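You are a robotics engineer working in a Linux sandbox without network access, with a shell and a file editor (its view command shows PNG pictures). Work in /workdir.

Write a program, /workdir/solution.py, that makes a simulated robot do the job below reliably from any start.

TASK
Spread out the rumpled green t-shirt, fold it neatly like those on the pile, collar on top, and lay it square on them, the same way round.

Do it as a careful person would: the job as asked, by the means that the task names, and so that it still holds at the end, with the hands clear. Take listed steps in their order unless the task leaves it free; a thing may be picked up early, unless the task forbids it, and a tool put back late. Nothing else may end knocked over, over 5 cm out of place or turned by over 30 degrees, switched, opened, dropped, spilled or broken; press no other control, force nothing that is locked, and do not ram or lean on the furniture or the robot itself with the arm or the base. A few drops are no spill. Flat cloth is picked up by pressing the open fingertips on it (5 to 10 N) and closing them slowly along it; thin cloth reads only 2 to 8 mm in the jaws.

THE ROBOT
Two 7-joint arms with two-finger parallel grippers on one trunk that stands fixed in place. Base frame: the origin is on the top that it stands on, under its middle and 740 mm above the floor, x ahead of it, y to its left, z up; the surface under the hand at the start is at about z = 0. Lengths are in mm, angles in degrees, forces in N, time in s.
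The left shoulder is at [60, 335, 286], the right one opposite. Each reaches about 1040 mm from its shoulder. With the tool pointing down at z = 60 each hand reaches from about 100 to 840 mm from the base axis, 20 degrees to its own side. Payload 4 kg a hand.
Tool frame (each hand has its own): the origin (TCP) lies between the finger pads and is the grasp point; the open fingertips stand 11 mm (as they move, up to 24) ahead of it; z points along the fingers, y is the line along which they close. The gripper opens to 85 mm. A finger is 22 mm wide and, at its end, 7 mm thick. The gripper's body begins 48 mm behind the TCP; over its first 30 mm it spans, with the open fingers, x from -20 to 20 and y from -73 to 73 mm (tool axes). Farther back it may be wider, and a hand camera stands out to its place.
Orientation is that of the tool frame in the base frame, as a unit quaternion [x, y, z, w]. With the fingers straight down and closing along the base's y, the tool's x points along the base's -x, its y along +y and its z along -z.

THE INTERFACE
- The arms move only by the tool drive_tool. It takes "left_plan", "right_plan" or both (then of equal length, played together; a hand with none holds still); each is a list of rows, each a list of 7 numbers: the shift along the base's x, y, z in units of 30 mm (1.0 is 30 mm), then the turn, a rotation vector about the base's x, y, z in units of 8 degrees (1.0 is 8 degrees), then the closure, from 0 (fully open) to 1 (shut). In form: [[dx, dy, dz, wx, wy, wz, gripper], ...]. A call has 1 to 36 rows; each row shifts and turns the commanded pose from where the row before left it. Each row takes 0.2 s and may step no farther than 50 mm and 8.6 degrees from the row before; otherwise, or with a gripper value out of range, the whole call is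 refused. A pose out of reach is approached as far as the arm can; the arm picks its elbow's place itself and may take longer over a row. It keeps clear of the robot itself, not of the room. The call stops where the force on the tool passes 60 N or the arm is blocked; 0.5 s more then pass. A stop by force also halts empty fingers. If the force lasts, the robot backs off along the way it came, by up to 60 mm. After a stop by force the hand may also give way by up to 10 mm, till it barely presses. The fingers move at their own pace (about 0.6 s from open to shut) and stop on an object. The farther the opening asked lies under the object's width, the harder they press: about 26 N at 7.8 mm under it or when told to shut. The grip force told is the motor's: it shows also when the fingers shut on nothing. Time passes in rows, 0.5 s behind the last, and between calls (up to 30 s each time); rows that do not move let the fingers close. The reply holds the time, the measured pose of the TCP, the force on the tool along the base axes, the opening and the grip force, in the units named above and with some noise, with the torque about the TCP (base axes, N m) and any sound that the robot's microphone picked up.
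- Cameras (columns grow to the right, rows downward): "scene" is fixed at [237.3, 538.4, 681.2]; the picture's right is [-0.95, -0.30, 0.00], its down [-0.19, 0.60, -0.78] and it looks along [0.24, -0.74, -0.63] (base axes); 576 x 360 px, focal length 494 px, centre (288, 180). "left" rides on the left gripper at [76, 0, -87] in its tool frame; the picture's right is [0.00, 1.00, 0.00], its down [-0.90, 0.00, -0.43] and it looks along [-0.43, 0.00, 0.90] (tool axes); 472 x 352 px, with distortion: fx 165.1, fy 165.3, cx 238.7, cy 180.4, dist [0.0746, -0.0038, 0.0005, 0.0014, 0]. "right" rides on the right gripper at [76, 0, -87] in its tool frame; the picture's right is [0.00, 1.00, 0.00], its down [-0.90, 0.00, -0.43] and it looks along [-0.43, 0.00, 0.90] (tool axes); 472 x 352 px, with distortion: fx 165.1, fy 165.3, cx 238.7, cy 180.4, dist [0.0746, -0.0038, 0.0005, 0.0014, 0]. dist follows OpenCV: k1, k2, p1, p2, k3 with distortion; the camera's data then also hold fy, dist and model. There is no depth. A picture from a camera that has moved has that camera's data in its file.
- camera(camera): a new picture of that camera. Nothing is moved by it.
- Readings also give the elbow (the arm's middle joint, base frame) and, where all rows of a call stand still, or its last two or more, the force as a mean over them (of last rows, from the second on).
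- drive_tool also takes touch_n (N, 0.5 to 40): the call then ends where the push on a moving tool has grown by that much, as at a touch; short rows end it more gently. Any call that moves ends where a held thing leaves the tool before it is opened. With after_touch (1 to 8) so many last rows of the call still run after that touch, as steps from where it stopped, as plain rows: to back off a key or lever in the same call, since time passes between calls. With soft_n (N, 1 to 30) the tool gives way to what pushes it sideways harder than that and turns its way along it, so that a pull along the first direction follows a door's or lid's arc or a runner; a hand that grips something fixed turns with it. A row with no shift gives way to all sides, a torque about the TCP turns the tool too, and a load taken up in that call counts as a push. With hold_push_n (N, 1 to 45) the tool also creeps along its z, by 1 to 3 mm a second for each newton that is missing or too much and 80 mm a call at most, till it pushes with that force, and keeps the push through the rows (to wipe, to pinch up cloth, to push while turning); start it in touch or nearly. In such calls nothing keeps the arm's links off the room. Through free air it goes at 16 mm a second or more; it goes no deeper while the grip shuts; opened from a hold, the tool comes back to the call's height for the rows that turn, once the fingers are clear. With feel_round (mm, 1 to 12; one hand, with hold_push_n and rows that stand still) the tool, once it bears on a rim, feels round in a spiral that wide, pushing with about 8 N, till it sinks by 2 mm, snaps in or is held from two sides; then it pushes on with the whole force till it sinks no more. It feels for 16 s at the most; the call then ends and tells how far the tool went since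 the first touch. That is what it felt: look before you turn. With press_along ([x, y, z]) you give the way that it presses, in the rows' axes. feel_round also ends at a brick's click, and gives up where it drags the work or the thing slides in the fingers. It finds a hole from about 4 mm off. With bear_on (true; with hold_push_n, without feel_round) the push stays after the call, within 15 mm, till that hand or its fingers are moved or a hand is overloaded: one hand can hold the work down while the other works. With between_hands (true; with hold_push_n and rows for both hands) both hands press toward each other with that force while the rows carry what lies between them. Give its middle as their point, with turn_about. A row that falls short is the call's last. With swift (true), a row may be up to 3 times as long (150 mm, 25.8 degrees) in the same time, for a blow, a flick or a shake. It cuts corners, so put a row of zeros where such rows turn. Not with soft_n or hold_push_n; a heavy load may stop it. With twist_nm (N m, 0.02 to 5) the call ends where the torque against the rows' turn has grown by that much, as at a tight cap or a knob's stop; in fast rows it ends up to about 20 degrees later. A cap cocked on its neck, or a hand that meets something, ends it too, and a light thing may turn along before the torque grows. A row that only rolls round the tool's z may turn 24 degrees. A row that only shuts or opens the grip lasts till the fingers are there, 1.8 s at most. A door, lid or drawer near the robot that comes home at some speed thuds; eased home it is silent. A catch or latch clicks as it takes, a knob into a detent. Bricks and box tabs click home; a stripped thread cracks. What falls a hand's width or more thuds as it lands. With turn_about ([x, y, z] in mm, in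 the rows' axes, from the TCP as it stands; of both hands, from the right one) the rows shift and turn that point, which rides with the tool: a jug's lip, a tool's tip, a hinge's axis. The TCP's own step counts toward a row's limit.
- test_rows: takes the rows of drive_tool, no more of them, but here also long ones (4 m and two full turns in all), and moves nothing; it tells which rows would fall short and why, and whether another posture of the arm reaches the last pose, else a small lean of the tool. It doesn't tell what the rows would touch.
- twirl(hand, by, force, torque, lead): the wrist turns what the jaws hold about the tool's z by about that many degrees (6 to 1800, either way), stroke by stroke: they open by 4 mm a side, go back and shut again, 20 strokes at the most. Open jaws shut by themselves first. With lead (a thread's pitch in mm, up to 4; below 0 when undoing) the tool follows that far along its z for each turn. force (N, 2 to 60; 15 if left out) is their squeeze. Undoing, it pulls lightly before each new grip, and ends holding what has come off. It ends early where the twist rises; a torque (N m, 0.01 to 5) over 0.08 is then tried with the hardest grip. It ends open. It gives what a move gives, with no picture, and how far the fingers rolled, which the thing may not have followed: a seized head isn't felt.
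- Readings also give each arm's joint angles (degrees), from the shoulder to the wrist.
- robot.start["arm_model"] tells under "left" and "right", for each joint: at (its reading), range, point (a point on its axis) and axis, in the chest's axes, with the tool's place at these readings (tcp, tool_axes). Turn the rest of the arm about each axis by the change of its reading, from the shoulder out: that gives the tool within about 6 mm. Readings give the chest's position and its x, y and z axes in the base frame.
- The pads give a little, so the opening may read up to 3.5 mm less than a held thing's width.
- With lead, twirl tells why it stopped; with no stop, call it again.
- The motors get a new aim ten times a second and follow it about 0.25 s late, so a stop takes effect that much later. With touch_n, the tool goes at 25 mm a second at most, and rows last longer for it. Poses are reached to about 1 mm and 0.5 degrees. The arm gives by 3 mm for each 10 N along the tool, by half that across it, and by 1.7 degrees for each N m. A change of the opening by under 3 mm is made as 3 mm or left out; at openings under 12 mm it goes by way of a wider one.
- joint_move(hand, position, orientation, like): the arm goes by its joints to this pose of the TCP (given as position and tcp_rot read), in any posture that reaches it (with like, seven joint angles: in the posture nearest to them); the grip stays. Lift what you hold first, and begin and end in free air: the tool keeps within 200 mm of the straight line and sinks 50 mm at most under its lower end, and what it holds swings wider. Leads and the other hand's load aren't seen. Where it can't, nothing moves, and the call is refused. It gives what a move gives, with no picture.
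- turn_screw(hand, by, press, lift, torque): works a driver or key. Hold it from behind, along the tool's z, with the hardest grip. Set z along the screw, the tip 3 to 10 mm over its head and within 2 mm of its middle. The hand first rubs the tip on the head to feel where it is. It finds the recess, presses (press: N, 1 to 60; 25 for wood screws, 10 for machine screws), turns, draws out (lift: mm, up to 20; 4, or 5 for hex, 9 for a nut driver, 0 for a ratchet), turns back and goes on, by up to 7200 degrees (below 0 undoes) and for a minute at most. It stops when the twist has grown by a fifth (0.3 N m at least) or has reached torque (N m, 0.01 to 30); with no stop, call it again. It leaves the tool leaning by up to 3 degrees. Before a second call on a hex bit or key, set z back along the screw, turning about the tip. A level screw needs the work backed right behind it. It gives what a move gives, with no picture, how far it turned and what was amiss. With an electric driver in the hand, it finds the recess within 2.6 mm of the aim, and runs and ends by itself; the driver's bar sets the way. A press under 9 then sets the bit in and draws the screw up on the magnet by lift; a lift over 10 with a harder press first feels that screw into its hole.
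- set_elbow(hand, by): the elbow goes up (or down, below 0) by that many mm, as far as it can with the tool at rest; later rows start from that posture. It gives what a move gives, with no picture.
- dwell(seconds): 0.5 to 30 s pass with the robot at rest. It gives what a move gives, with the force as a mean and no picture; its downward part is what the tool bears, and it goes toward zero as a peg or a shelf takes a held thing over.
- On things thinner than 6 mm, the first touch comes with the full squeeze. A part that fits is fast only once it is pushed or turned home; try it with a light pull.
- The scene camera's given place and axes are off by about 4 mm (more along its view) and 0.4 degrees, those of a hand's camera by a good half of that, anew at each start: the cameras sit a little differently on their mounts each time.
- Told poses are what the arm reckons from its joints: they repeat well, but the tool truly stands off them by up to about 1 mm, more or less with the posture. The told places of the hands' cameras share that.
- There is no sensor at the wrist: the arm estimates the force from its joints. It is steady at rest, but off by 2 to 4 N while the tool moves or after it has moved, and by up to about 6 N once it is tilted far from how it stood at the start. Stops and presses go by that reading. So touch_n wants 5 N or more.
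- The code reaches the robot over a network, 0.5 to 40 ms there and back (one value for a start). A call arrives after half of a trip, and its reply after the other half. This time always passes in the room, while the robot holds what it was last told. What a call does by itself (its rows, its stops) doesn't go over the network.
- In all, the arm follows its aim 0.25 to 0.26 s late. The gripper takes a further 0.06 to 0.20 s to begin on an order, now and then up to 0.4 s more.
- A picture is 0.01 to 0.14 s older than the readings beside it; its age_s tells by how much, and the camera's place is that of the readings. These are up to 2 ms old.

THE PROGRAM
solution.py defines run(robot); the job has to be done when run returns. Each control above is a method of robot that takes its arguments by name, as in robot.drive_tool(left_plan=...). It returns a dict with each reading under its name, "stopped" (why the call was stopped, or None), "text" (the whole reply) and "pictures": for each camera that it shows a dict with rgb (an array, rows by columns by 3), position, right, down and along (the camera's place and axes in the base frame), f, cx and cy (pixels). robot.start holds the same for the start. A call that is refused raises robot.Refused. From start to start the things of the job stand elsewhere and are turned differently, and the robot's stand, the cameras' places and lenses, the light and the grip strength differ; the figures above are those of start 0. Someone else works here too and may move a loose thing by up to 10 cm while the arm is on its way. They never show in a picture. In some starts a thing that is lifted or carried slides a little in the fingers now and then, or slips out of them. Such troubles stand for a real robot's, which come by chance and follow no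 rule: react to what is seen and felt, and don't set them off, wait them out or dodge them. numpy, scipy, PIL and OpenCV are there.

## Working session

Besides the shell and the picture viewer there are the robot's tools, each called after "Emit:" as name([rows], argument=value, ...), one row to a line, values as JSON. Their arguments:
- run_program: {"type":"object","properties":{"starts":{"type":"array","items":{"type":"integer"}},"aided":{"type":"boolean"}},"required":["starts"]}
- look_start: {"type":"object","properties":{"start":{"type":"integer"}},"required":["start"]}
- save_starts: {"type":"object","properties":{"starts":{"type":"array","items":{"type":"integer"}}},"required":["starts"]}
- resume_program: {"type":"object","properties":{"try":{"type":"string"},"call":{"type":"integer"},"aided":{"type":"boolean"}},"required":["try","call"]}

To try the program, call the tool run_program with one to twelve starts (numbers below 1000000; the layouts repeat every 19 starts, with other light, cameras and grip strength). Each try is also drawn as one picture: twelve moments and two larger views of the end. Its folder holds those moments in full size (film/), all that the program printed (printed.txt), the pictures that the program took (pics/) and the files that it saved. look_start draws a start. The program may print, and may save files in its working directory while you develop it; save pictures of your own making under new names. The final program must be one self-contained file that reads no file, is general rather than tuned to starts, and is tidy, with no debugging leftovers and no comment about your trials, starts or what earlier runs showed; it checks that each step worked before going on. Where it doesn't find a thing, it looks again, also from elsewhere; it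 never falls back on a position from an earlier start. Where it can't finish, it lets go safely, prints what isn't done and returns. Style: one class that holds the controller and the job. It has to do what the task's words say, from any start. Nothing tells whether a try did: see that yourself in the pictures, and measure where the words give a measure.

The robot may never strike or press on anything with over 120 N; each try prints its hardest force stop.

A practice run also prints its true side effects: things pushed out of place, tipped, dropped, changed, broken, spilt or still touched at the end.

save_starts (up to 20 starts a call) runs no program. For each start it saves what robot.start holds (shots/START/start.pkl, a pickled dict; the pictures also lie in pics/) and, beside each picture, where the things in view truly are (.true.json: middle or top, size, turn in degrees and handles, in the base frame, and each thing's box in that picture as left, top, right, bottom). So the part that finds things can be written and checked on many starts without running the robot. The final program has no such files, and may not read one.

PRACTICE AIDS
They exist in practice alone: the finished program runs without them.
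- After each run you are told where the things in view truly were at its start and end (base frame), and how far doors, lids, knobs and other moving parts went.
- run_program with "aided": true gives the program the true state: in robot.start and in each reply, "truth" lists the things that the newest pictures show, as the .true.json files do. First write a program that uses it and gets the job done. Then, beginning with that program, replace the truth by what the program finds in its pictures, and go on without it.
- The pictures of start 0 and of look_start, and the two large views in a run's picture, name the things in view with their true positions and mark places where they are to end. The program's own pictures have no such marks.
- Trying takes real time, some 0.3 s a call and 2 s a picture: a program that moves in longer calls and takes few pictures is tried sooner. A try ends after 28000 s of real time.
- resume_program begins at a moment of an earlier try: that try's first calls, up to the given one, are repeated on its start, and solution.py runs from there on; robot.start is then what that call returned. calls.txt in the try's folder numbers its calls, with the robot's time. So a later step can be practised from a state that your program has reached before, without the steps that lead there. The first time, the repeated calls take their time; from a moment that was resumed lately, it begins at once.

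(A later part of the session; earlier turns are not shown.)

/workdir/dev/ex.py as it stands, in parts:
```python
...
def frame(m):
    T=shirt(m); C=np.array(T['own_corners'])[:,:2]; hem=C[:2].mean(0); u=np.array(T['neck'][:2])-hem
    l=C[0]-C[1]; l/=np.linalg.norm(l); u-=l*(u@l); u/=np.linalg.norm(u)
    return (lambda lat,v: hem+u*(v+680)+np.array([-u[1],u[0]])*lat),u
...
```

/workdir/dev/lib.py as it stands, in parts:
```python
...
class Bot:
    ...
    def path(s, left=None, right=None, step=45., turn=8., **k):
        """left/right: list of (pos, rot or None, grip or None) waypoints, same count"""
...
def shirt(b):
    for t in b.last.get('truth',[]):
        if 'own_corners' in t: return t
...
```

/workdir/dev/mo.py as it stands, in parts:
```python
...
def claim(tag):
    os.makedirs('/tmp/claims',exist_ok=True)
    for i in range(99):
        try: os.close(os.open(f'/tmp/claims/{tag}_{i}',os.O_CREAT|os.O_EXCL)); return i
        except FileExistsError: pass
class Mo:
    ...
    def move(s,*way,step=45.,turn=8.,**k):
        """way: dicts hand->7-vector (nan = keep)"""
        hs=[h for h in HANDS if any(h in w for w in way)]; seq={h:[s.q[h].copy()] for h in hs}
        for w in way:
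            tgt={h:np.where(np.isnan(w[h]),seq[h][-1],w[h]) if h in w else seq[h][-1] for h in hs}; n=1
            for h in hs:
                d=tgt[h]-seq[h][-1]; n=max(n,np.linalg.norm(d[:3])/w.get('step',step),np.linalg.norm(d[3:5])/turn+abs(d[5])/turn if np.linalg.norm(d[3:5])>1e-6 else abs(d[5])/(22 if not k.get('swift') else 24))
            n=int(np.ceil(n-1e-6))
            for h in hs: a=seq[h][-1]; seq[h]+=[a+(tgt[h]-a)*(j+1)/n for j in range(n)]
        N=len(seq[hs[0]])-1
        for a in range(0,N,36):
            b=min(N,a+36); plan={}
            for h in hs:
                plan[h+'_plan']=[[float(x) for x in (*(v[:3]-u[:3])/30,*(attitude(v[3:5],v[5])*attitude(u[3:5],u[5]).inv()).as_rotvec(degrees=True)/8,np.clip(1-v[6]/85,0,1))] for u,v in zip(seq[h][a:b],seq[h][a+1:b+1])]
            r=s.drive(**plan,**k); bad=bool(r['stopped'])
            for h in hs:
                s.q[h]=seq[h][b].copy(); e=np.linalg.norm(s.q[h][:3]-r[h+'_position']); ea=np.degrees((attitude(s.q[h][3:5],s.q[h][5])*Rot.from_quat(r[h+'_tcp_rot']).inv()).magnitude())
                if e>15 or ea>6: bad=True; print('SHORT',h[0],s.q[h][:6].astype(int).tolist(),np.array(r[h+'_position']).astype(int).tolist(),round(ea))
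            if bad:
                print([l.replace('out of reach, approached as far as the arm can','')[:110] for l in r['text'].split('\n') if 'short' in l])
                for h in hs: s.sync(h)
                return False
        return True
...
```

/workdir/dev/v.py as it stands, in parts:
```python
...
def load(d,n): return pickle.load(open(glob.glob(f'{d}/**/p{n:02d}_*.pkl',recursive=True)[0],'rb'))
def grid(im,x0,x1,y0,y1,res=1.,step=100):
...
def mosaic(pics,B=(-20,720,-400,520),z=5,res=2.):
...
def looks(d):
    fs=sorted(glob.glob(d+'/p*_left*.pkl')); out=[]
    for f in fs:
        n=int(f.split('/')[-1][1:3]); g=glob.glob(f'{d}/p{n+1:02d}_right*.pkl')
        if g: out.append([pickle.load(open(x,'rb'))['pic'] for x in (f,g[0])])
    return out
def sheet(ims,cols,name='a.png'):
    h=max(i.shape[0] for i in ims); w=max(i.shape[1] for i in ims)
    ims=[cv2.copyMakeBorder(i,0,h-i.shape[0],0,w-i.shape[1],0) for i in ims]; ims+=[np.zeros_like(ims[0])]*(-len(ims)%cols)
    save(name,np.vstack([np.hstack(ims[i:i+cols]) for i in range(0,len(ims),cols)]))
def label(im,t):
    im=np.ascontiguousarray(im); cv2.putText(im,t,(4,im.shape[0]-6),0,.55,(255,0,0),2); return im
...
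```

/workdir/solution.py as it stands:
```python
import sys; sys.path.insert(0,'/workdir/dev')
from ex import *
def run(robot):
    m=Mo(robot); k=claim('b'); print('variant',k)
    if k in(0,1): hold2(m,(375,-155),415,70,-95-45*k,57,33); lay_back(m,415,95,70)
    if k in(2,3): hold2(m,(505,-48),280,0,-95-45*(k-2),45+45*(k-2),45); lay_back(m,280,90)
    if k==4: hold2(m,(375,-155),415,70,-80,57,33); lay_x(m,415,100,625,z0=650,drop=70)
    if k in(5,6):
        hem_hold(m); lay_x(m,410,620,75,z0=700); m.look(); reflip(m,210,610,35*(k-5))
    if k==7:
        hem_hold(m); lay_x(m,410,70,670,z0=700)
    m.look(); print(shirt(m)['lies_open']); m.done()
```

View /workdir/dev/a.png

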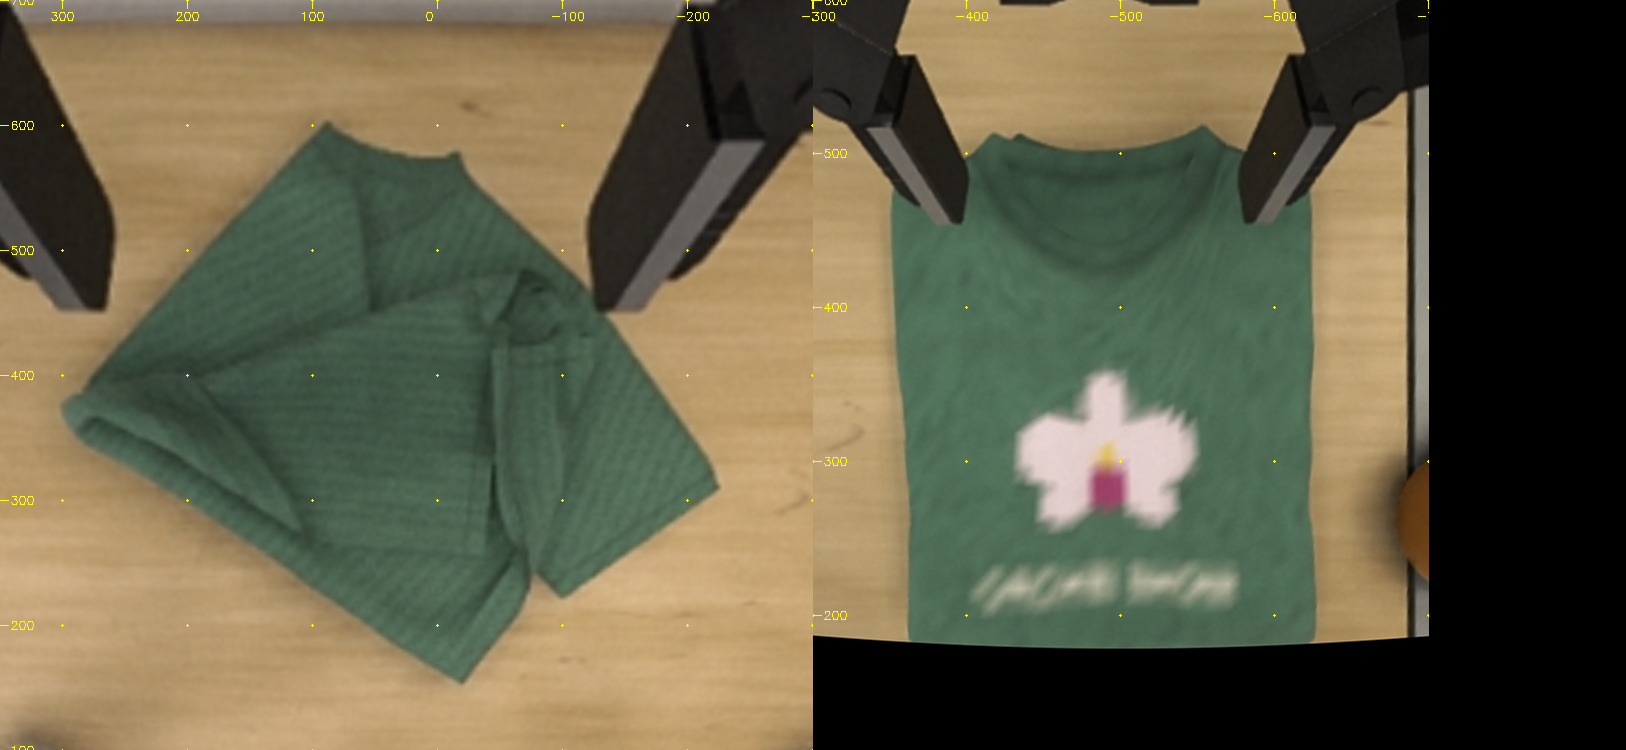

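```bash
cd /workdir/dev; cat > t.py <<'E'
from v import *
D={open(d+'/printed.txt').read()[8]:d for d in glob.glob('/workdir/runs/008_*')}
B=(0,720,-330,350); ims=[]
for k,i in (('1',0),('6',1),('6',0)):
    im=mosaic(looks(D[k])[i],B,z=3,res=1.15)
    im=np.clip((im.astype(float)-30)*1.9,0,255).astype(np.uint8)
    ims.append(grid(im,*B,1.15,50))
    f=sorted(glob.glob(D[k]+'/p*_left*.pkl'))[i]
    print([ (t['own_corners'],t['neck'],t['lies_open']) for t in pickle.load(open(f,'rb'))['truth'] if 'neck' in t])
sheet(ims,3)
import json
for s in range(19):
    T=json.load(open(f'/workdir/shots/{s}/pics/000_scene.true.json'))['things']
    print(s,[(t['centre'],t.get('yaw')) for t in T])
E
python3 t.py
```

```text
[([[655.0, 281.0, 13.0], [663.0, -165.0, 2.0], [150.0, -278.0, 24.0], [274.0, 323.0, 18.0]], [56.0, 73.0, 3.0], 0.82)]
[([[620.0, 236.0, 2.0], [613.0, -220.0, 1.0], [185.0, -227.0, 4.0], [204.0, 229.0, 1.0]], [69.0, -10.0, 2.0], 0.81)]
[([[40.0, 205.0, 10.0], [101.0, -200.0, 23.0], [493.0, -225.0, 1.0], [506.0, 227.0, 1.0]], [658.0, 0.0, 2.0], 0.83)]
0 [([368.0, 57.0, 9.0], None), ([345.0, -491.0, 29.0], -89.0), ([363.0, -498.0, 9.0], -91.0)]
1 [([357.0, -19.0, 9.0], None), ([395.0, -491.0, 29.0], -89.0), ([413.0, -498.0, 9.0], -91.0)]
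2 [([388.0, 4.0, 9.0], None), ([395.0, -491.0, 29.0], -89.0), ([413.0, -498.0, 9.0], -91.0)]
3 [([306.0, -22.0, 9.0], None), ([345.0, -541.0, 29.0], -89.0), ([363.0, -548.0, 9.0], -91.0)]
4 [([353.0, 100.0, 9.0], None), ([395.0, -391.0, 29.0], -89.0), ([413.0, -398.0, 9.0], -91.0)]
5 [([390.0, -33.0, 9.0], None), ([395.0, -541.0, 29.0], -89.0), ([413.0, -548.0, 9.0], -91.0)]
6 [([377.0, 4.0, 9.0], None)]
7 [([379.0, 38.0, 9.0], None), ([395.0, -491.0, 29.0], -89.0), ([413.0, -498.0, 9.0], -91.0)]
8 [([356.0, 41.0, 9.0], None)]
9 [([406.0, 117.0, 9.0], None), ([395.0, -391.0, 29.0], -89.0)]
10 [([402.0, 8.0, 9.0], None), ([395.0, -491.0, 29.0], -89.0), ([413.0, -498.0, 9.0], -91.0)]
11 [([410.0, 139.0, 9.0], None)]
12 [([434.0, 36.0, 9.0], None), ([395.0, -491.0, 29.0], -89.0), ([413.0, -498.0, 9.0], -91.0)]
13 [([342.0, 33.0, 9.0], None), ([395.0, -491.0, 29.0], -89.0), ([413.0, -498.0, 9.0], -91.0)]
14 [([380.0, 16.0, 9.0], None), ([395.0, -491.0, 29.0], -89.0), ([413.0, -498.0, 9.0], -91.0)]
15 [([364.0, -3.0, 9.0], None), ([395.0, -491.0, 29.0], -89.0), ([413.0, -498.0, 9.0], -91.0)]
16 [([395.0, 64.0, 9.0], None), ([345.0, -441.0, 29.0], -89.0), ([363.0, -448.0, 9.0], -91.0)]
17 [([358.0, 30.0, 9.0], None), ([395.0, -491.0, 29.0], -89.0)]
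18 [([426.0, -6.0, 9.0], None), ([395.0, -541.0, 29.0], -89.0), ([413.0, -548.0, 9.0], -91.0)]
```

View /workdir/dev/a.png

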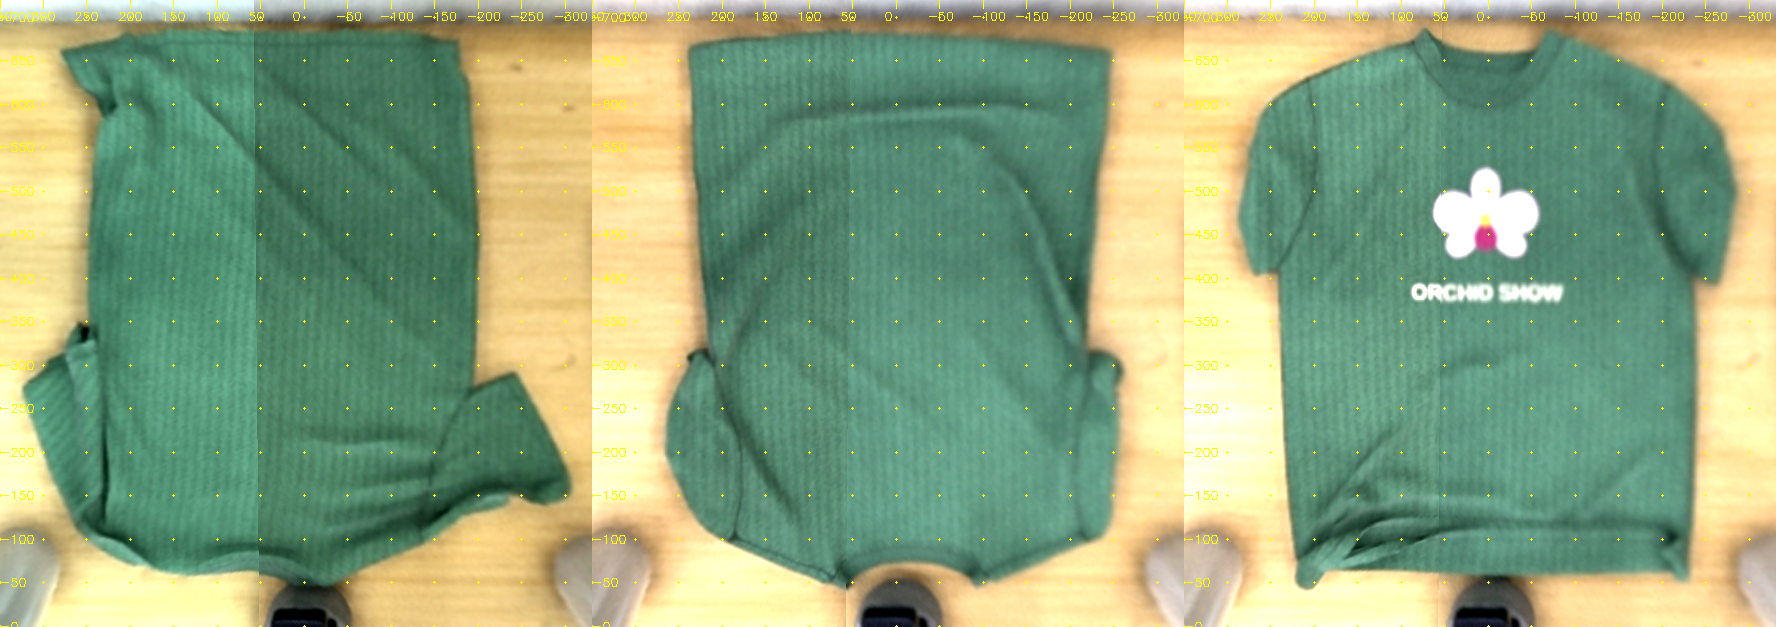

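```bash
cd /workdir
cd dev; cat > core.py <<'E'
"""Spreads a rumpled t-shirt, folds it like those on the pile and lays it on them.

Points on the table are complex numbers x + iy (mm, base frame). A frame is a pair
(origin, axis); in a shirt's frame the origin lies between the collar points, the real
part runs from the hem toward the collar and the imaginary part across the body.
A hand's pose is [x, y, z, lean x, lean y, yaw, opening].
"""
import cv2
import numpy as np
from scipy import ndimage
from scipy.spatial import cKDTree
from scipy.spatial.transform import Rotation

HANDS = ('left', 'right')
SIDE = {'left': 1, 'right': -1}
SHOULDER = {'left': 60 + 335j, 'right': 60 - 335j}
SHOULDER_Z, UPPER_ARM, FOREARM, WRIST = 286, 420, 314, 310
DOWN = Rotation.from_quat([0, 1, 0, 0])
KEEP = np.nan

CELL = 2.0
MAP_X, MAP_Y = np.arange(-20, 860, CELL), np.arange(-860, 680, CELL)
MAP = MAP_X[:, None] + 1j * MAP_Y
FINGERS = np.array([(0, 270), (126, 234), (165, 198), (191, 198), (191, 235), (174, 281),
                    (308, 281), (291, 235), (291, 197), (317, 197), (356, 234), (472, 270),
                    (472, 352), (0, 352)])

# Half the outline of a flat t-shirt, from the middle of the collar to that of the hem,
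# and how telling each stretch of it is.
OUTLINE = np.array([-27, -21 + 40j, 74j, -18 + 85j, -66 + 205j, -170 + 368j, -299 + 284j,
                    -276 + 228j, -700 + 238j, -700])
TELLING = (3, 3, 3, 1.5, 1.2, 1.2, 1.5, 0.4, 0.3)


class Setback(Exception):
    """A step did not work out."""


def heading(degrees):
    return np.exp(1j * np.radians(degrees))


def bearing(vector):
    return np.degrees(np.angle(vector))


def unit(vector):
    return vector / np.maximum(np.abs(vector), 1e-9)


def pairs(points):
    return np.stack([np.real(points), np.imag(points)], -1)


def attitude(pose):
    lean = Rotation.from_rotvec([-pose[4], pose[3], 0], degrees=True)
    return lean * Rotation.from_euler('z', pose[5], degrees=True) * DOWN


class ShirtFolder:
    def __init__(self, robot):
        self.robot = robot
        self.reading = robot.start
        self.aim = {}
        for hand in HANDS:
            self.take_over(hand)
        self.wall = 680.0
        self.pile = None
        self.pile_size = None

    # ------------------------------------------------------------------ moving

    def take_over(self, hand):
        """Makes the measured pose the one from which the next move starts."""
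        turn = Rotation.from_quat(self.reading[hand + '_tcp_rot'])
        up = -turn.apply([0, 0, 1])
        lean = np.degrees(np.arccos(np.clip(up[2], -1, 1))) * unit(complex(*up[:2]))
        pose = np.array([*self.reading[hand + '_position'], lean.real, lean.imag, 0, 0])
        yaw = (attitude(pose).inv() * turn).as_rotvec(degrees=True)[2] * -1
        if hand in self.aim:
            near, pose[6] = self.aim[hand][5:]
        else:
            roll = 165 - self.reading[hand + '_joint angles'][6]
            near = bearing(complex(*pose[:2]) - SHOULDER[hand]) + SIDE[hand] * roll
            width = self.reading[hand + '_width']
            pose[6] = min(width, 85) if width > 12 else 0
        pose[5] = yaw + 360 * round((near - yaw) / 360)
        self.aim[hand] = pose

    def stance(self, hand, spot, z, wish=0, along=None):
        """The lean nearest to the wish with which the arm reaches a point at ease."""
        steps = np.arange(-75, 76, 2.5)
        if along is None:
            leans = (steps[:, None] + 1j * steps).ravel()
        else:
            leans = steps[abs(steps) <= 50] * along
        tilt = np.radians(abs(leans))
        up = np.c_[pairs(unit(leans) * np.sin(tilt)), np.cos(tilt)]
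        wrist = [*pairs(spot - SHOULDER[hand]), z - SHOULDER_Z] + WRIST * up
        reach = np.linalg.norm(wrist, axis=1)
        line = wrist / reach[:, None]
        rise = [0, 0, 1] - line * line[:, 2:]
        rise /= np.linalg.norm(rise, axis=1)[:, None] + 1e-9
        foot = (UPPER_ARM ** 2 - FOREARM ** 2 + reach ** 2) / (2 * reach)
        height = np.sqrt(np.maximum(UPPER_ARM ** 2 - foot ** 2, 0))
        forearm = line * foot[:, None] + rise * height[:, None] - wrist
        cosine = np.sum(forearm * up, 1) / np.linalg.norm(forearm, axis=1)
        bend = np.degrees(np.arccos(np.clip(cosine, -1, 1)))
        strain = (np.maximum(0, 285 - np.linalg.norm(wrist[:, :2], axis=1))
                  + np.maximum(0, reach - 685)
                  + 5 * np.maximum(0, bend - 103)
                  + 2 * np.maximum(0, wrist[:, 0] + SHOULDER[hand].real + 95 - self.wall))
        return leans[np.argmin(abs(leans - wish) + 2 * strain)]

    def pose(self, hand, spot, z, yaw=KEEP, width=KEEP, wish=0, along=None):
        lean = self.stance(hand, spot, z, wish, along)
        return np.array([spot.real, spot.imag, z, lean.real, lean.imag, yaw, width])

    def drive(self, **arguments):
        self.reading = self.robot.drive_tool(**arguments)
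        return self.reading['stopped']

    def move(self, *way, step=45.0):
        """Runs through waypoints, each a dict of poses by hand; an empty one is a pause."""
        tracks = {hand: [self.aim[hand]] for hand in HANDS if any(hand in w for w in way)}
        for waypoint in way:
            changes = {hand: np.nan_to_num(waypoint.get(hand, KEEP) - track[-1])
                       for hand, track in tracks.items()}
            count = 1
            for change in changes.values():
                lean, yaw = np.linalg.norm(change[3:5]), abs(change[5])
                count = max(count, np.linalg.norm(change[:3]) / step, (lean + yaw) / 8.2)
            count = int(np.ceil(count))
            for hand, track in tracks.items():
                start = track[-1]
                track += [start + changes[hand] * (i + 1) / count for i in range(count)]
        rows = len(next(iter(tracks.values()))) - 1
        for first in range(0, rows, 36):
            self.follow({hand: track[first:first + 37] for hand, track in tracks.items()})

    def follow(self, tracks):
        plans = {}
        for hand, track in tracks.items():
            plans[hand + '_plan'] = [
                np.r_[(b[:3] - a[:3]) / 30,
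                      (attitude(b) * attitude(a).inv()).as_rotvec(degrees=True) / 8,
                      np.clip(1 - b[6] / 85, 0, 1)].tolist()
                for a, b in zip(track, track[1:])]
        trouble = self.drive(**plans)
        for hand, track in tracks.items():
            self.aim[hand] = track[-1]
            off = np.linalg.norm(track[-1][:3] - self.reading[hand + '_position'])
            turn = attitude(track[-1]).inv() * Rotation.from_quat(self.reading[hand + '_tcp_rot'])
            if not trouble and (off > 15 or turn.magnitude() > 0.12):
                trouble = f'the {hand} hand fell short of {track[-1][:6].round()}'
        if trouble:
            for hand in tracks:
                self.take_over(hand)
            raise Setback(trouble)

    def spot(self, hand):
        return complex(*self.aim[hand][:2])

    def altered(self, hand, z=KEEP, yaw=KEEP, width=KEEP):
        return np.array([KEEP, KEEP, z, KEEP, KEEP, yaw, width])

    def pinch(self, grips, width=40.0, push=9.0, start=40.0, hover=120.0):
        """Pinches up cloth; grips holds (spot, pleat direction, wished lean, coming turn)."""
        above, down = {}, {}
        for hand, (spot, pleat, wish, turn) in grips.items():
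            lean = self.stance(hand, spot, start, wish, pleat)
            wrist = spot + WRIST * unit(lean) * np.sin(np.radians(abs(lean)))
            middle = bearing(wrist - SHOULDER[hand]) + SIDE[hand] * 160 - turn / 2
            yaw = bearing(pleat) + 180 * round((middle - bearing(pleat)) / 180)
            down[hand] = np.array([*pairs(spot), start, *pairs(lean), yaw, width])
            above[hand] = down[hand] + [0, 0, hover - start, 0, 0, 0, 0]
        self.move(above, down)
        closure = 1 - width / 85
        rows = [[0] * 6 + [c] for c in [closure] * 4 + np.linspace(closure, 1, 5).tolist()]
        stopped = self.drive(**{hand + '_plan': rows for hand in grips},
                             hold_push_n=push, press_along=[0, 0, -1])
        for hand in grips:
            self.aim[hand][[2, 6]] = self.reading[hand + '_position'][2] - 2, 0
        if stopped:
            raise Setback(stopped)

    def holds(self, hand):
        return self.aim[hand][6] == 0 and 1.0 < self.reading[hand + '_width'] < 25

    def release(self, hands=HANDS, width=40.0):
        self.move({hand: self.altered(hand, width=width) for hand in hands}, {},
                  {hand: self.altered(hand, z=self.aim[hand][2] + 100) for hand in hands})

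    # ------------------------------------------------------------------ seeing

    @staticmethod
    def pixels(picture, spots, z):
        ray = np.dstack([spots.real, spots.imag, np.full(spots.shape, z)]) - picture['position']
        depth = np.maximum(ray @ picture['along'], 1e-3)
        x, y = ray @ picture['right'] / depth, ray @ picture['down'] / depth
        k1, k2, p1, p2, k3 = picture['dist']
        r2 = np.minimum(x * x + y * y, 4)
        radial = 1 + r2 * (k1 + r2 * (k2 + r2 * k3))
        u = picture['f'] * (x * radial + 2 * p1 * x * y + p2 * (r2 + 2 * x * x)) + picture['cx']
        v = picture['fy'] * (y * radial + p1 * (r2 + 2 * y * y) + 2 * p2 * x * y) + picture['cy']
        return (np.where(r2 < 4, u, -9).astype(np.float32),
                np.where(r2 < 4, v, -9).astype(np.float32))

    def chart(self, pictures, z=4.0):
        """Maps of green cloth, bare wood and pale things, each cell from its nearest camera."""
        nearest = np.full(MAP.shape, np.inf)
        green, wood, pale = (np.zeros(MAP.shape, bool) for _ in range(3))
        for picture in pictures:
            u, v = self.pixels(picture, MAP, z)
            free = np.ones(picture['rgb'].shape[:2], np.uint8)
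            cv2.fillPoly(free, [FINGERS], 0)
            seen = cv2.remap(free, u, v, cv2.INTER_NEAREST) > 0
            rgb = cv2.remap(picture['rgb'].astype(np.float32), u, v, cv2.INTER_LINEAR)
            r, g, b = cv2.split(cv2.GaussianBlur(rgb, (0, 0), 0.8) + 1)
            greenness, warmth = (g - r) / (g + r), (r - b) / (r + b)
            table = seen & (MAP.real > 100) & (MAP.real < 650)
            bare = table & (warmth > np.percentile(warmth[table], 85))
            bright = np.median(g[bare])
            greenness -= np.median(greenness[bare])
            warmth -= np.median(warmth[bare])
            distance = np.where(seen, abs(MAP - complex(*picture['position'][:2])), np.inf)
            better = distance < nearest
            nearest[better] = distance[better]
            green[better] = ((greenness > 0.125) & (g > 0.15 * bright))[better]
            wood[better] = ((greenness < 0.125) & (warmth > -0.12))[better]
            pale[better] = ((greenness < 0.125) & (warmth < -0.12) & (r > 0.7 * bright))[better]
        return green, wood, pale, np.isfinite(nearest)

    @staticmethod
    def blobs(green):
        """The large patches of cloth, with the print filled in, the largest first."""
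        labels, _ = ndimage.label(ndimage.binary_opening(green, iterations=2))
        areas = np.bincount(labels.ravel())[1:] * CELL ** 2
        return [ndimage.binary_fill_holes(labels == i + 1)
                for i in np.argsort(-areas) if areas[i] > 15000]

    @staticmethod
    def border(mask):
        """Points round a patch, anticlockwise and about 5 mm apart, with outward normals."""
        contours, _ = cv2.findContours(mask.astype(np.uint8), cv2.RETR_EXTERNAL,
                                       cv2.CHAIN_APPROX_NONE)
        cells = max(contours, key=len)[:, 0]
        points = ndimage.gaussian_filter1d(pairs(MAP[cells[:, 1], cells[:, 0]]), 1.5, 0,
                                           mode='wrap') @ [1, 1j]
        if np.sum((np.conj(points) * np.roll(points, -1)).imag) < 0:
            points = points[::-1]
        normals = -1j * unit(np.roll(points, -3) - np.roll(points, 3))
        return (points + normals * CELL / 2)[::2], normals[::2]

    @staticmethod
    def pattern():
        """Points along the outline of a flat t-shirt, their normals and their weights."""
        half = [(a + (b - a) * t, -1j * unit(b - a), weight)
                for a, b, weight in zip(OUTLINE, OUTLINE[1:], TELLING)
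                for t in np.arange(3, abs(b - a), 6) / abs(b - a)]
        points, normals, weights = (np.array(column) for column in zip(*half))
        return (np.r_[points, points.conj()], np.r_[normals, normals.conj()],
                np.r_[weights, weights])

    def match(self, border, frame, slack):
        """For each point of the pattern its nearest border point, and whether they agree."""
        points, normals, _ = self.pattern()
        distance, index = cKDTree(pairs(border[0])).query(pairs(frame[0] + frame[1] * points))
        facing = (border[1][index] * np.conj(frame[1] * normals)).real
        return index, (distance < slack) & (facing > 0.85)

    def fit_shirt(self, border, turns):
        """The frame in which a flat t-shirt agrees best with the border, and that agreement."""
        points, normals, weights = self.pattern()
        guesses = []
        for axis in heading(turns):
            seen, own = np.nonzero((border[1][:, None] * np.conj(axis * normals)).real > 0.95)
            origins = border[0][seen] - axis * points[own]
            votes, xs, ys = np.histogram2d(origins.real, origins.imag, 200, [(-1000, 1400)] * 2,
                                           weights=weights[own])
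            votes = ndimage.gaussian_filter(votes, 0.7)
            i, j = np.unravel_index(votes.argmax(), votes.shape)
            guesses.append((votes[i, j], complex(xs[i] + 6, ys[j] + 6), axis))
        fits = []
        for _, origin, axis in sorted(guesses, key=lambda guess: -guess[0])[:12]:
            for slack in (25, 18, 14, 10, 10):
                index, agree = self.match(border, (origin, axis), slack)
                arm, normal = axis * points[agree], axis * normals[agree]
                gap = ((border[0][index[agree]] - origin - arm) * normal.conj()).real
                slopes = np.c_[pairs(normal), (1j * arm * normal.conj()).real / 200]
                weighted = slopes.T * weights[agree]
                dx, dy, turn = np.linalg.solve(weighted @ slopes + np.eye(3), weighted @ gap)
                origin, axis = origin + complex(dx, dy), axis * np.exp(1j * turn / 200)
            agree = self.match(border, (origin, axis), 8)[1]
            fits.append((weights[agree].sum() / weights.sum(), (origin, axis)))
        return max(fits, key=lambda fit: fit[0])
E
cat > pv.py <<'E'
import sys; sys.path.insert(0,'/workdir/dev')
from core import *
import glob, pickle, json, time, os
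from v import sheet, label, ortho, mosaic, grid
class Fake:
    start=pickle.load(open('/workdir/shots/0/start.pkl','rb'))
def pic(f):
    j=json.load(open(f[:-4]+'.json')); p={k:(np.array(v) if isinstance(v,list) else v) for k,v in j.items()}
    p['rgb']=cv2.imread(f)[...,::-1].copy(); return p
def px(z,B,res): return (int(round((B[3]-z.imag)/res)),int(round((B[1]-z.real)/res)))
def dots(im,pts,B,res,col,r=1):
    for z in np.atleast_1d(pts): cv2.circle(im,px(z,B,res),r,col,-1)
E
cat ../runs/008_start0/pics/011_left.json; cat > t.py <<'E'
from pv import *
from v import looks, load
s=ShirtFolder(Fake); print(s.aim)
sets=[[load('/workdir/runs/002_start0',0)['pic']]]
for d in sorted(glob.glob('/workdir/runs/008_*')): sets+=looks(d)
B=(-20,760,-400,520); res=2.4; ims=[]
for ps in sets:
    t=time.time(); g,w,p,seen=s.chart(ps); m=s.blobs(g)[0]; b=s.border(m); t1=time.time(); sc,fr=s.fit_shirt(b,np.arange(0,360,5)); 
    print(round(t1-t,2),round(time.time()-t1,2),round(sc,2),np.round(fr[0]),round(bearing(fr[1])),m.sum()*4,(p&m).sum()*4)
    im=mosaic(ps,B,res=res); dots(im,b[0],B,res,(255,255,0),0); P=fr[0]+fr[1]*s.pattern()[0]; ag=s.match(b,fr,8)[1]
    dots(im,P[ag],B,res,(0,0,255)); dots(im,P[~ag],B,res,(255,0,0)); ims.append(im)
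sheet(ims,4)
E
python3 t.py
```

```text
{"position": [362.8, 170.2, 536.8], "right": [-0.9974, -0.0006, -0.0728], "down": [-0.0318, 0.9025, 0.4295], "along": [0.0655, 0.4307, -0.9001], "f": 165.1, "cx": 238.7, "cy": 180.4, "fy": 165.3, "dist": [0.0746, -0.0038, 0.0005, 0.0014, 0], "model": "radial", "age_s": 0.022}{'left': array([ 4.27900000e+02,  1.69100000e+02,  2.75400000e+02, -1.14591521e-01,
        0.00000000e+00,  0.00000000e+00,  8.50000000e+01]), 'right': array([ 4.84800000e+02, -2.46200000e+02,  3.07000000e+02, -1.14591406e-01,
        1.14591406e-04, -1.14591521e-01,  8.50000000e+01])}
0.07 0.13 0.37 (610+44j) -22 128464 0
0.08 0.15 0.39 (700+63j) -4 195700 9456
0.06 0.19 0.38 (36+74j) 177 292980 0
0.06 0.18 0.43 (40+77j) 177 289068 0
0.06 0.18 0.51 (674+1j) -4 276160 8820
0.06 0.13 0.27 (253+312j) 105 90976 0
0.06 0.18 0.36 (23-3j) 180 257324 0
0.06 0.18 0.5 (688-2j) -1 290952 10456
0.07 0.18 0.29 (49-15j) -178 282984 0
0.06 0.17 0.35 (34-12j) -178 260680 0
0.06 0.17 0.31 (627+157j) 32 217048 0
```

View /workdir/dev/a.png

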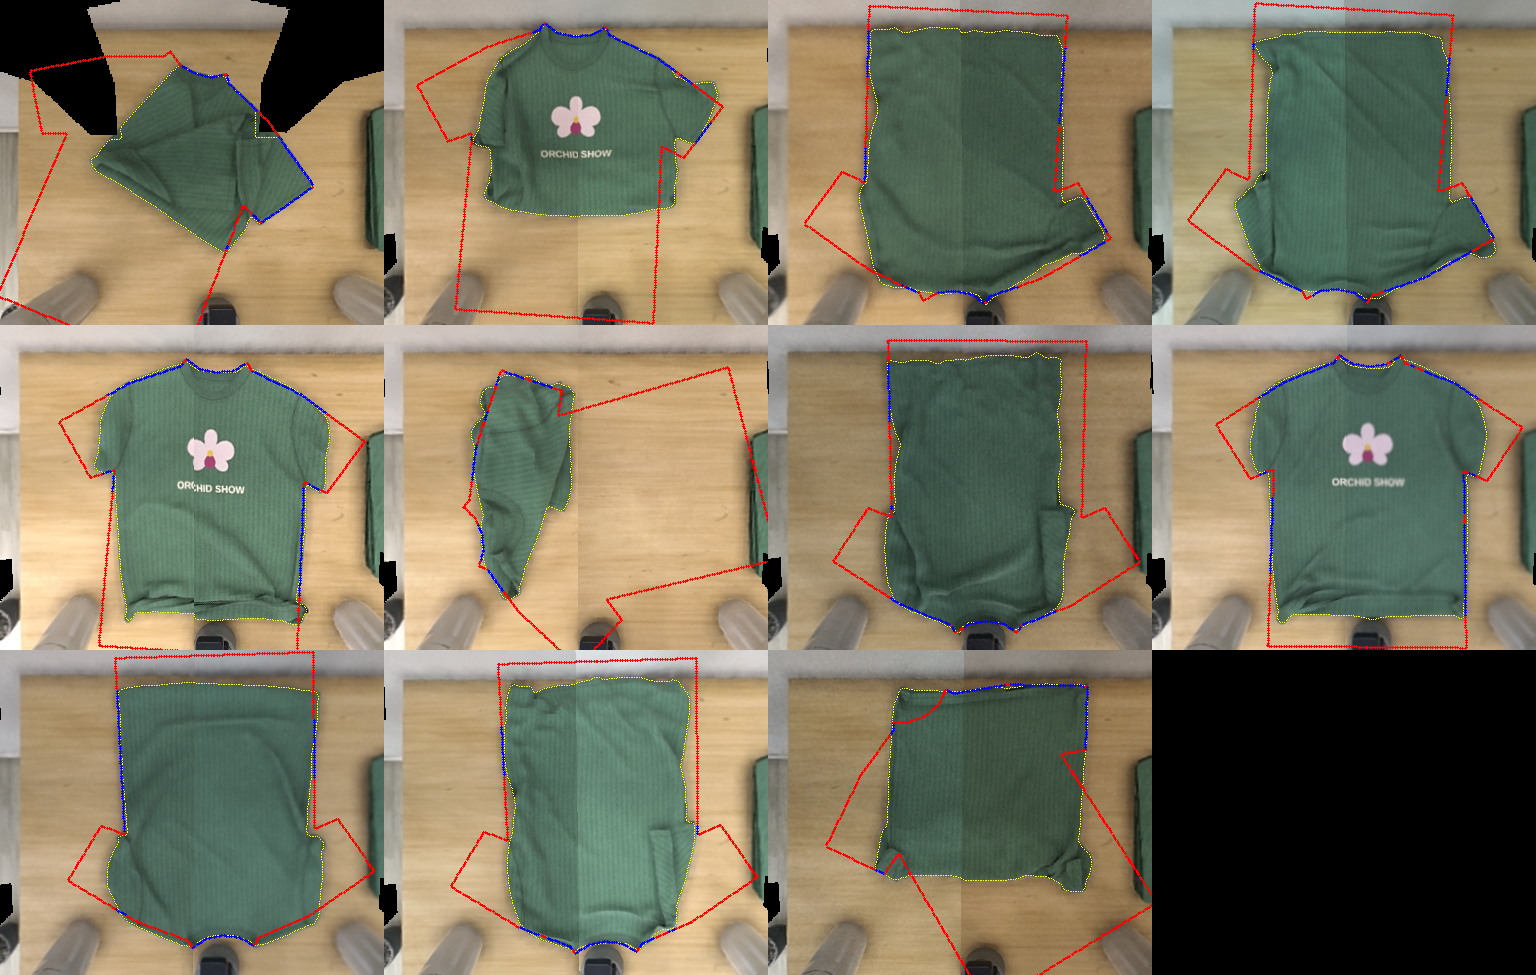

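```bash
cd /workdir/dev; cat >> core.py <<'E'

    def photograph(self, hands=HANDS):
        return [self.robot.camera(camera=hand)['pictures'][hand] for hand in hands]

    def look_from(self, spots, z=450.0):
        self.move({hand: np.array([*pairs(spot), z, -4, 0, 90 * SIDE[hand], 85])
                   for hand, spot in spots.items()})
        return self.photograph(spots)

    def survey(self, y=55.0):
        x = (self.wall + 45) / 2
        return self.look_from({hand: complex(x, y + 190 * SIDE[hand]) for hand in HANDS})

    def look_round(self):
        """Finds the wall behind the table and the pile on it."""
        pictures = self.look_from({hand: complex(380, 480 * SIDE[hand]) for hand in HANDS})
        pictures += self.survey()
        green, wood, _, _ = self.chart(pictures, 0.0)
        top = ndimage.binary_closing(green | wood, iterations=3)[:, abs(MAP_Y) < 300]
        self.wall = np.median(MAP_X[np.argmin(top | (MAP_X < 450)[:, None], axis=0)])
        green, _, pale, _ = self.chart(pictures, PILE_Z)
        piles = [mask for mask in self.blobs(green) if (mask & pale).sum() * CELL ** 2 > 2000]
        self.pile, self.pile_size, _ = max((self.box(mask) for mask in piles),
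                                           key=lambda box: box[2])
        return pictures[2:]

    def box(self, mask):
        """The frame (middle, toward the collar), size and fill of a folded shirt."""
        points, normals = self.border(mask)
        _, (first, second), angle = cv2.minAreaRect(pairs(points).astype(np.float32))
        axis = heading(angle if first > second else angle + 90)
        for _ in range(3):
            own, facing = (points - points.mean()) / axis, normals / axis
            straight = [facing.imag > 0.9, facing.imag < -0.9]
            axis *= np.exp(1j * np.mean([np.polyfit(own[s].real, own[s].imag, 1)[0]
                                         for s in straight]))
        own, facing = points / axis, normals / axis
        cells = (MAP[mask] / axis).real
        if (cells > own.real.max() - 25).sum() > (cells < own.real.min() + 25).sum():
            axis, own, facing = -axis, -own, -facing
        high = complex(own.real.max(), np.median(own.imag[facing.imag > 0.9]))
        low = complex(np.median(own.real[facing.real < -0.9]),
                      np.median(own.imag[facing.imag < -0.9]))
        size = high - low
        fill = mask.sum() * CELL ** 2 / (np.ptp(own.real) * np.ptp(own.imag))
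        return (axis * (high + low) / 2, axis), size, fill

    def see_shirt(self, pictures, z=4.0):
        """The mask of the loose shirt, and whether its print shows."""
        green, _, pale, _ = self.chart(pictures, z)
        own = (MAP - self.pile[0]) / self.pile[1]
        green &= ((abs(own.real) > self.pile_size.real / 2 + 25)
                  | (abs(own.imag) > self.pile_size.imag / 2 + 8))
        blobs = self.blobs(green)
        if not blobs:
            raise Setback('the shirt is not in view')
        return blobs[0], (blobs[0] & pale).sum() * CELL ** 2 > 1500

    @staticmethod
    def depth(mask, spots):
        """How far inside the mask points lie; below zero outside it."""
        signed = ndimage.distance_transform_edt(mask) - ndimage.distance_transform_edt(~mask)
        cells = pairs(np.atleast_1d(spots) - MAP[0, 0]).T / CELL
        return CELL * ndimage.map_coordinates(signed, cells, order=1, mode='nearest')

    # --------------------------------------------------------------- spreading

    def shoulder_grip(self, mask, border, frame, side):
        """A place to hold one shoulder: (spot, outward direction, place on the flat shirt)."""
        def mirrored(point):
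            return complex(point.real, side * point.imag)

        origin, axis = frame
        for across in (265, 245, 205, 185, 165, 145, 125):
            a, b = OUTLINE[4:6] if across > OUTLINE[4].imag else OUTLINE[3:5]
            along = unit(b - a)
            edge = a + along * (across - a.imag) / along.imag
            stretch = [origin + axis * mirrored(edge + along * d) for d in (-20, 0, 20)]
            own = mirrored(edge + 1j * along * 36)
            if np.all(abs(self.depth(mask, stretch)) < 12):
                shift = self.depth(mask, stretch[1])[0] * -1j * along
                return origin + axis * (own + mirrored(shift)), axis * mirrored(along), own
        own = mirrored(-80 + 150j)
        missing = origin + axis * own
        crease = border[0][np.argmin(abs(border[0] - missing))]
        out = unit(missing - crease)
        outward = axis * mirrored(unit(OUTLINE[4] - OUTLINE[3]))
        return (crease - out * max(abs(missing - crease) - 12, 35),
                -out * np.conj(outward / out), own)

    def hang(self, grips):
        """Lifts the shirt by two grips (spot, outward direction, place on the flat shirt)."""
        turns = {hand: bearing(1j * SIDE[hand] / grips[hand][1]) for hand in HANDS}
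        self.pinch({hand: (spot, outward, 18 * outward, turns[hand])
                    for hand, (spot, outward, _) in grips.items()})
        self.check_hold()
        yaws = {hand: self.aim[hand][5] + turns[hand] for hand in HANDS}
        between = grips['left'][2] - grips['right'][2]
        span = complex(between.real, abs(between.imag) - 8)
        middle = (grips['left'][0] + grips['right'][0]) / 2
        self.move({hand: self.altered(hand, z=110) for hand in HANDS},
                  self.abreast(complex(470, middle.imag), 290, span, yaws),
                  self.abreast(complex(470, self.lane()), self.hang_height(grips), span))
        self.check_hold()
        return span

    @staticmethod
    def hang_height(grips):
        return min(np.mean([grip[2].real for grip in grips.values()]) - OUTLINE[-1].real + 75, 700)

    def lane(self):
        """The line along which the shirt is laid, so that its sleeve clears the pile."""
        return np.clip(self.pile[0].imag + self.pile_size.imag / 2 + OUTLINE[5].imag + 12, 0, 70)

    def abreast(self, middle, z, span, yaws=None, upright=1.0):
        """Both hands beside each other; the span's real part is the left grip's lead."""
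        poses = {}
        for hand in HANDS:
            half = SIDE[hand] * span / 2
            spot = middle + complex(-half.real * (1 - upright), half.imag)
            poses[hand] = self.pose(hand, spot, z + half.real * upright,
                                    yaws[hand] if yaws else KEEP, wish=6j * SIDE[hand])
        return poses

    def check_hold(self, hands=HANDS):
        for hand in hands:
            if not self.holds(hand):
                raise Setback(f'the {hand} hand has no cloth')

    def lay_out(self, grips, span):
        """Lays the hanging shirt down from the wall toward the robot."""
        own = (grips['left'][2] + grips['right'][2]) / 2
        y = self.lane() + np.sign((grips['left'][2] - grips['right'][2]).imag) * own.imag
        high = self.hang_height(grips)
        far, near = self.wall - 25, 62 - own.real
        self.move(self.abreast(complex(far, y), high, span), {}, {}, {})
        self.move(self.abreast(complex(far, y), high - 55, span),
                  *[self.abreast(complex(far + (near - far) * part, y),
                                 38 + (high - 93) * rest, span, upright=upright)
                    for part, rest, upright in ((0.33, 0.65, 1), (0.68, 0.3, 0.7), (1, 0, 0))],
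                  step=40)
        self.check_hold()
        self.release()

    def relay(self, mask):
        border = self.border(mask)
        _, frame = self.fit_shirt(border, np.arange(0, 360, 5))
        found = [self.shoulder_grip(mask, border, frame, side) for side in (1, -1)]
        grips = dict(zip(HANDS, sorted(found, key=lambda grip: -grip[0].imag)))
        self.lay_out(grips, self.hang(grips))

    def flat_frame(self, mask):
        """The frame of a shirt that lies with its collar toward the robot."""
        border = self.border(mask)
        _, (origin, axis) = self.fit_shirt(border, np.arange(160, 201, 5))
        own, facing = (border[0] - origin) / axis, border[1] / axis
        body = (own.real < -330) & (own.real > -600)
        middle = [complex(np.median(own.real[edge]), np.median(own.imag[edge]))
                  for edge in (body & (facing.imag > 0.8), body & (facing.imag < -0.8))]
        return origin, axis * unit(-np.mean(middle))

    def reach_out(self, mask, frame, side, along):
        """How far the cloth reaches to one side at a place along the shirt."""
        across = np.arange(0, 420, 2.0)
        inside = self.depth(mask, frame[0] + frame[1] * (along + 1j * side * across)) > 0
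        return across[np.argmin(inside)]

    def untuck(self, mask, frame, sides, lift=130, inward=110, over=5, pleat=1j, first=-40, tilt=25):
        """Draws sleeves out from under the shirt by trailing them and pushing them back."""
        origin, axis = frame
        grips, outs = {}, {}
        for side in sides:
            hand = 'right' if side > 0 else 'left'
            outs[hand] = axis * 1j * side
            reach = self.reach_out(mask, frame, side, -185)
            grips[hand] = (origin + axis * (-185 + 1j * side * (reach - 30)), axis * pleat, 0, 0)
        self.pinch(grips)
        self.check_hold(grips)

        def at(out, z):
            return {hand: self.pose(hand, grips[hand][0] + outs[hand] * out, z,
                                    wish=-tilt * outs[hand]) for hand in grips}

        self.move(at(first / 2, 30 + lift / 2), at(first, 30 + lift), {}, {},
                  at(-inward, 36), at(over, 33), step=30)
        self.release(grips)

    # ----------------------------------------------------------------- folding

    def fold_side(self, mask, frame, side, loop=22):
        """Folds one side over the back, by its sleeve and its hem corner."""
        origin, axis = frame
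        crease = self.pile_size.imag / 2
        near, far = ('right', 'left') if side > 0 else ('left', 'right')
        cells = (MAP[mask] - origin) / axis
        sleeve = cells[(cells.real > -260) & (cells.real < -150)]
        sleeve = sleeve[self.depth(mask, origin + axis * sleeve) > 32]
        hem = cells[(MAP[mask].real < self.wall - 55)]
        hem = hem[self.depth(mask, origin + axis * hem) > 34]
        own = {near: sleeve[np.argmax(side * sleeve.imag)],
               far: hem[np.argmax(side * hem.imag - 0.6 * hem.real)]}
        self.pinch({hand: (origin + axis * own[hand], axis, 0, 0) for hand in HANDS})
        self.check_hold()

        def at(angle):
            poses = {}
            for hand in HANDS:
                radius = abs(own[hand].imag) - crease - loop / 2
                across = crease + loop / 2 + radius * np.cos(angle)
                spot = origin + axis * complex(own[hand].real, side * across)
                poses[hand] = self.pose(hand, spot, 28 + 4 * angle + 0.8 * radius * np.sin(angle))
            return poses

        self.move(*[at(np.pi * i / 6) for i in range(1, 7)], step=30)
        self.check_hold()
        self.release()

    def fold_up(self, mask, frame, length=345, inset=14, width=60, push=9):
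        """Folds the hem up toward the collar, holding both side creases."""
        origin, axis = frame
        cells = (MAP[mask] - origin) / axis
        end = max(np.percentile(cells.real, 0.5) + 25, ((self.wall - 42 - origin.real) / axis).real)
        own = {hand: complex(end, -SIDE[hand] * (self.reach_out(mask, frame, -SIDE[hand], end + 15)
                                                 - inset)) for hand in HANDS}
        self.pinch({hand: (origin + axis * own[hand], axis, 20 * axis, 0) for hand in HANDS},
                   width=width, start=48, push=push)
        self.check_hold()
        radius = -end - length - 15

        def at(angle):
            along = end + radius * (1 - np.cos(angle))
            return {hand: self.pose(hand, origin + axis * complex(along, own[hand].imag),
                                    30 + 7 * angle + 0.7 * radius * np.sin(angle),
                                    wish=20 * axis) for hand in HANDS}

        self.move(*[at(np.pi * i / 8) for i in range(1, 9)], step=35)
        self.check_hold()
        self.release()

    def stack(self, mask, inset=20, width=60, across=95, push=9):
        """Lifts the packet by its fold and lays it on the pile, which turns it collar up."""
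        (middle, axis), size, _ = self.box(mask)
        axis *= -np.sign(axis.real)
        self.pinch({hand: (middle + axis * complex(inset - size.real / 2, -SIDE[hand] * across),
                           1j * axis, (30j if hand == 'left' else -10j), 0) for hand in HANDS},
                   width=width, start=55, push=push)
        self.check_hold()
        span = 2j * across
        length = self.pile_size.real
        centre, toward = self.pile
        yaws = {hand: self.aim[hand][5] + bearing(-toward / axis) for hand in HANDS}

        def at(spot, z, yaws=None):
            return {hand: self.pose(hand, spot + SIDE[hand] * toward * span / 2, z,
                                    yaws[hand] if yaws else KEEP, along=1j * toward,
                                    wish=30j if hand == 'left' else -10j) for hand in HANDS}

        fold = middle - axis * size.real / 2
        high = PILE_Z + length + 70
        self.move(at(fold + axis * 40, 160, yaws), at(fold + axis * 110, 320),
                  at(fold + axis * 110, high), step=35)
        self.move(at(centre + toward * (length / 2 + 20), high), {}, {}, {}, step=35)
        self.check_hold()
        self.move(at(centre + toward * (length / 2 + 10), high - 40),
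                  at(centre, PILE_Z + 25 + length / 2),
                  at(centre - toward * (length / 2 - 5), PILE_Z + 42), step=30)
        self.check_hold()
        self.release(width=30)
E
sed -i 's/^KEEP = np.nan/KEEP = np.nan\nPILE_Z = 35.0/' core.py
cat > dbg.py <<'E'
import sys; sys.path.insert(0,'/workdir/dev')
from core import *
from mo import claim
import time
class Dev(ShirtFolder):
    def tr(s,tag,full=False):
        T=[t for t in (s.lasttruth or []) if t['name']=='green t-shirt']
        if T:
            t=T[0]; print(f"{tag} t{s.reading['t']:.0f} open {t.get('lies_open')} top {t.get('top_z')}", np.array(t['corners'])[:,:2].astype(int).tolist() if full else '')
    lasttruth=None
    def photograph(s,hands=HANDS):
        out=[]
        for h in hands:
            r=s.robot.camera(camera=h); s.lasttruth=r.get('truth'); out.append(r['pictures'][h])
        return out
    def pinch(s,grips,**k):
        super().pinch(grips,**k); print(' p',*[f"z{s.reading[h+'_position'][2]:.0f} w{s.reading[h+'_width']}" for h in grips],end='')
    def follow(s,tracks):
        try: super().follow(tracks)
        except Setback:
            print([l.replace('out of reach, approached as far as the arm can','')[:130] for l in s.reading['text'].split('\n') if 'short' in l]); raise
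E
cat > ../solution.py <<'E'
import sys; sys.path.insert(0,'/workdir/dev')
from dbg import *
U=[dict(),dict(lift=170,inward=70,first=-20),dict(lift=90,inward=160,first=-50),dict(pleat=1),dict(first=20,inward=80,lift=150),dict(tilt=45,lift=110,inward=90)]
def run(robot):
    s=Dev(robot); k=claim('c'); print('variant',k)
    try:
        ps=s.look_round(); print('wall',s.wall,np.round(s.pile[0]),round(bearing(s.pile[1]),1),np.round(s.pile_size))
        s.relay(s.see_shirt(ps)[0])
        m,_=s.see_shirt(s.survey()); s.tr('lay'); f=s.flat_frame(m)
        sides=[d for d in(1,-1) if s.reach_out(m,f,d,-185)<305]
        if sides:
            s.untuck(m,f,sides,**U[k%6]); m,_=s.see_shirt(s.survey()); s.tr('untuck'); f=s.flat_frame(m)
        for d in(1,-1): s.fold_side(m,f,d)
        m,_=s.see_shirt(s.survey(f[0].imag),15); s.tr('sides')
        s.fold_up(m,f,**[dict(),dict(inset=32,width=40),dict(inset=22,width=75,push=14)][k%3])
        m,_=s.see_shirt(s.survey(f[0].imag),20); s.tr('half')
        s.stack(m,**[dict(),dict(inset=40,width=40),dict(inset=25,width=75,push=14),dict(across=120)][k%4])
        s.move({'left':s.pose('left',400+0j,350)}); s.look_from({'right':s.pile[0]-40j},400); s.tr('end',True)
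    except Setback as e:
        print('SETBACK',e,s.reading['t']); s.photograph()
E
cat > t.py <<'E'
from pv import *
from v import looks, load
s=ShirtFolder(Fake)
d='/workdir/runs/002_start0'; ps=[load(d,0)['pic'],load(d,1)['pic']]
s.look_from=lambda *a,**k: list(ps); s.survey=lambda: list(ps)
s.look_round(); print(s.wall,s.pile,s.pile_size)
m,pr=s.see_shirt(ps); b=s.border(m); sc,f=s.fit_shirt(b,np.arange(0,360,5))
for side in(1,-1): g=s.shoulder_grip(m,b,f,side); print(np.round(g[0]),bearing(g[1]),g[2])
for d in sorted(glob.glob('/workdir/runs/008_*'))[1:3]:
    m,pr=s.see_shirt(looks(d)[0]); f=s.flat_frame(m); print(f[0],bearing(f[1]),[s.reach_out(m,f,k,-185) for k in(1,-1)])
E
python3 t.py
```

```text
694.0 (np.complex128(341.14322384795014-488.5605597869264j), np.complex128(0.9989560001051854+0.04568270847759447j)) (345.56615312615884+265.15605607812154j)
(487+112j) 178.05129502839176 (-80+150j)
(393-132j) -144.1643130943126 (-134.63100083596328-245.63635341295307j)
(35.99747902200659+74.32687852515345j) 176.27821238795252 [np.float64(350.0), np.float64(232.0)]
(39.75086535587616+77.13983369437466j) 173.35873050576325 [np.float64(356.0), np.float64(264.0)]
```

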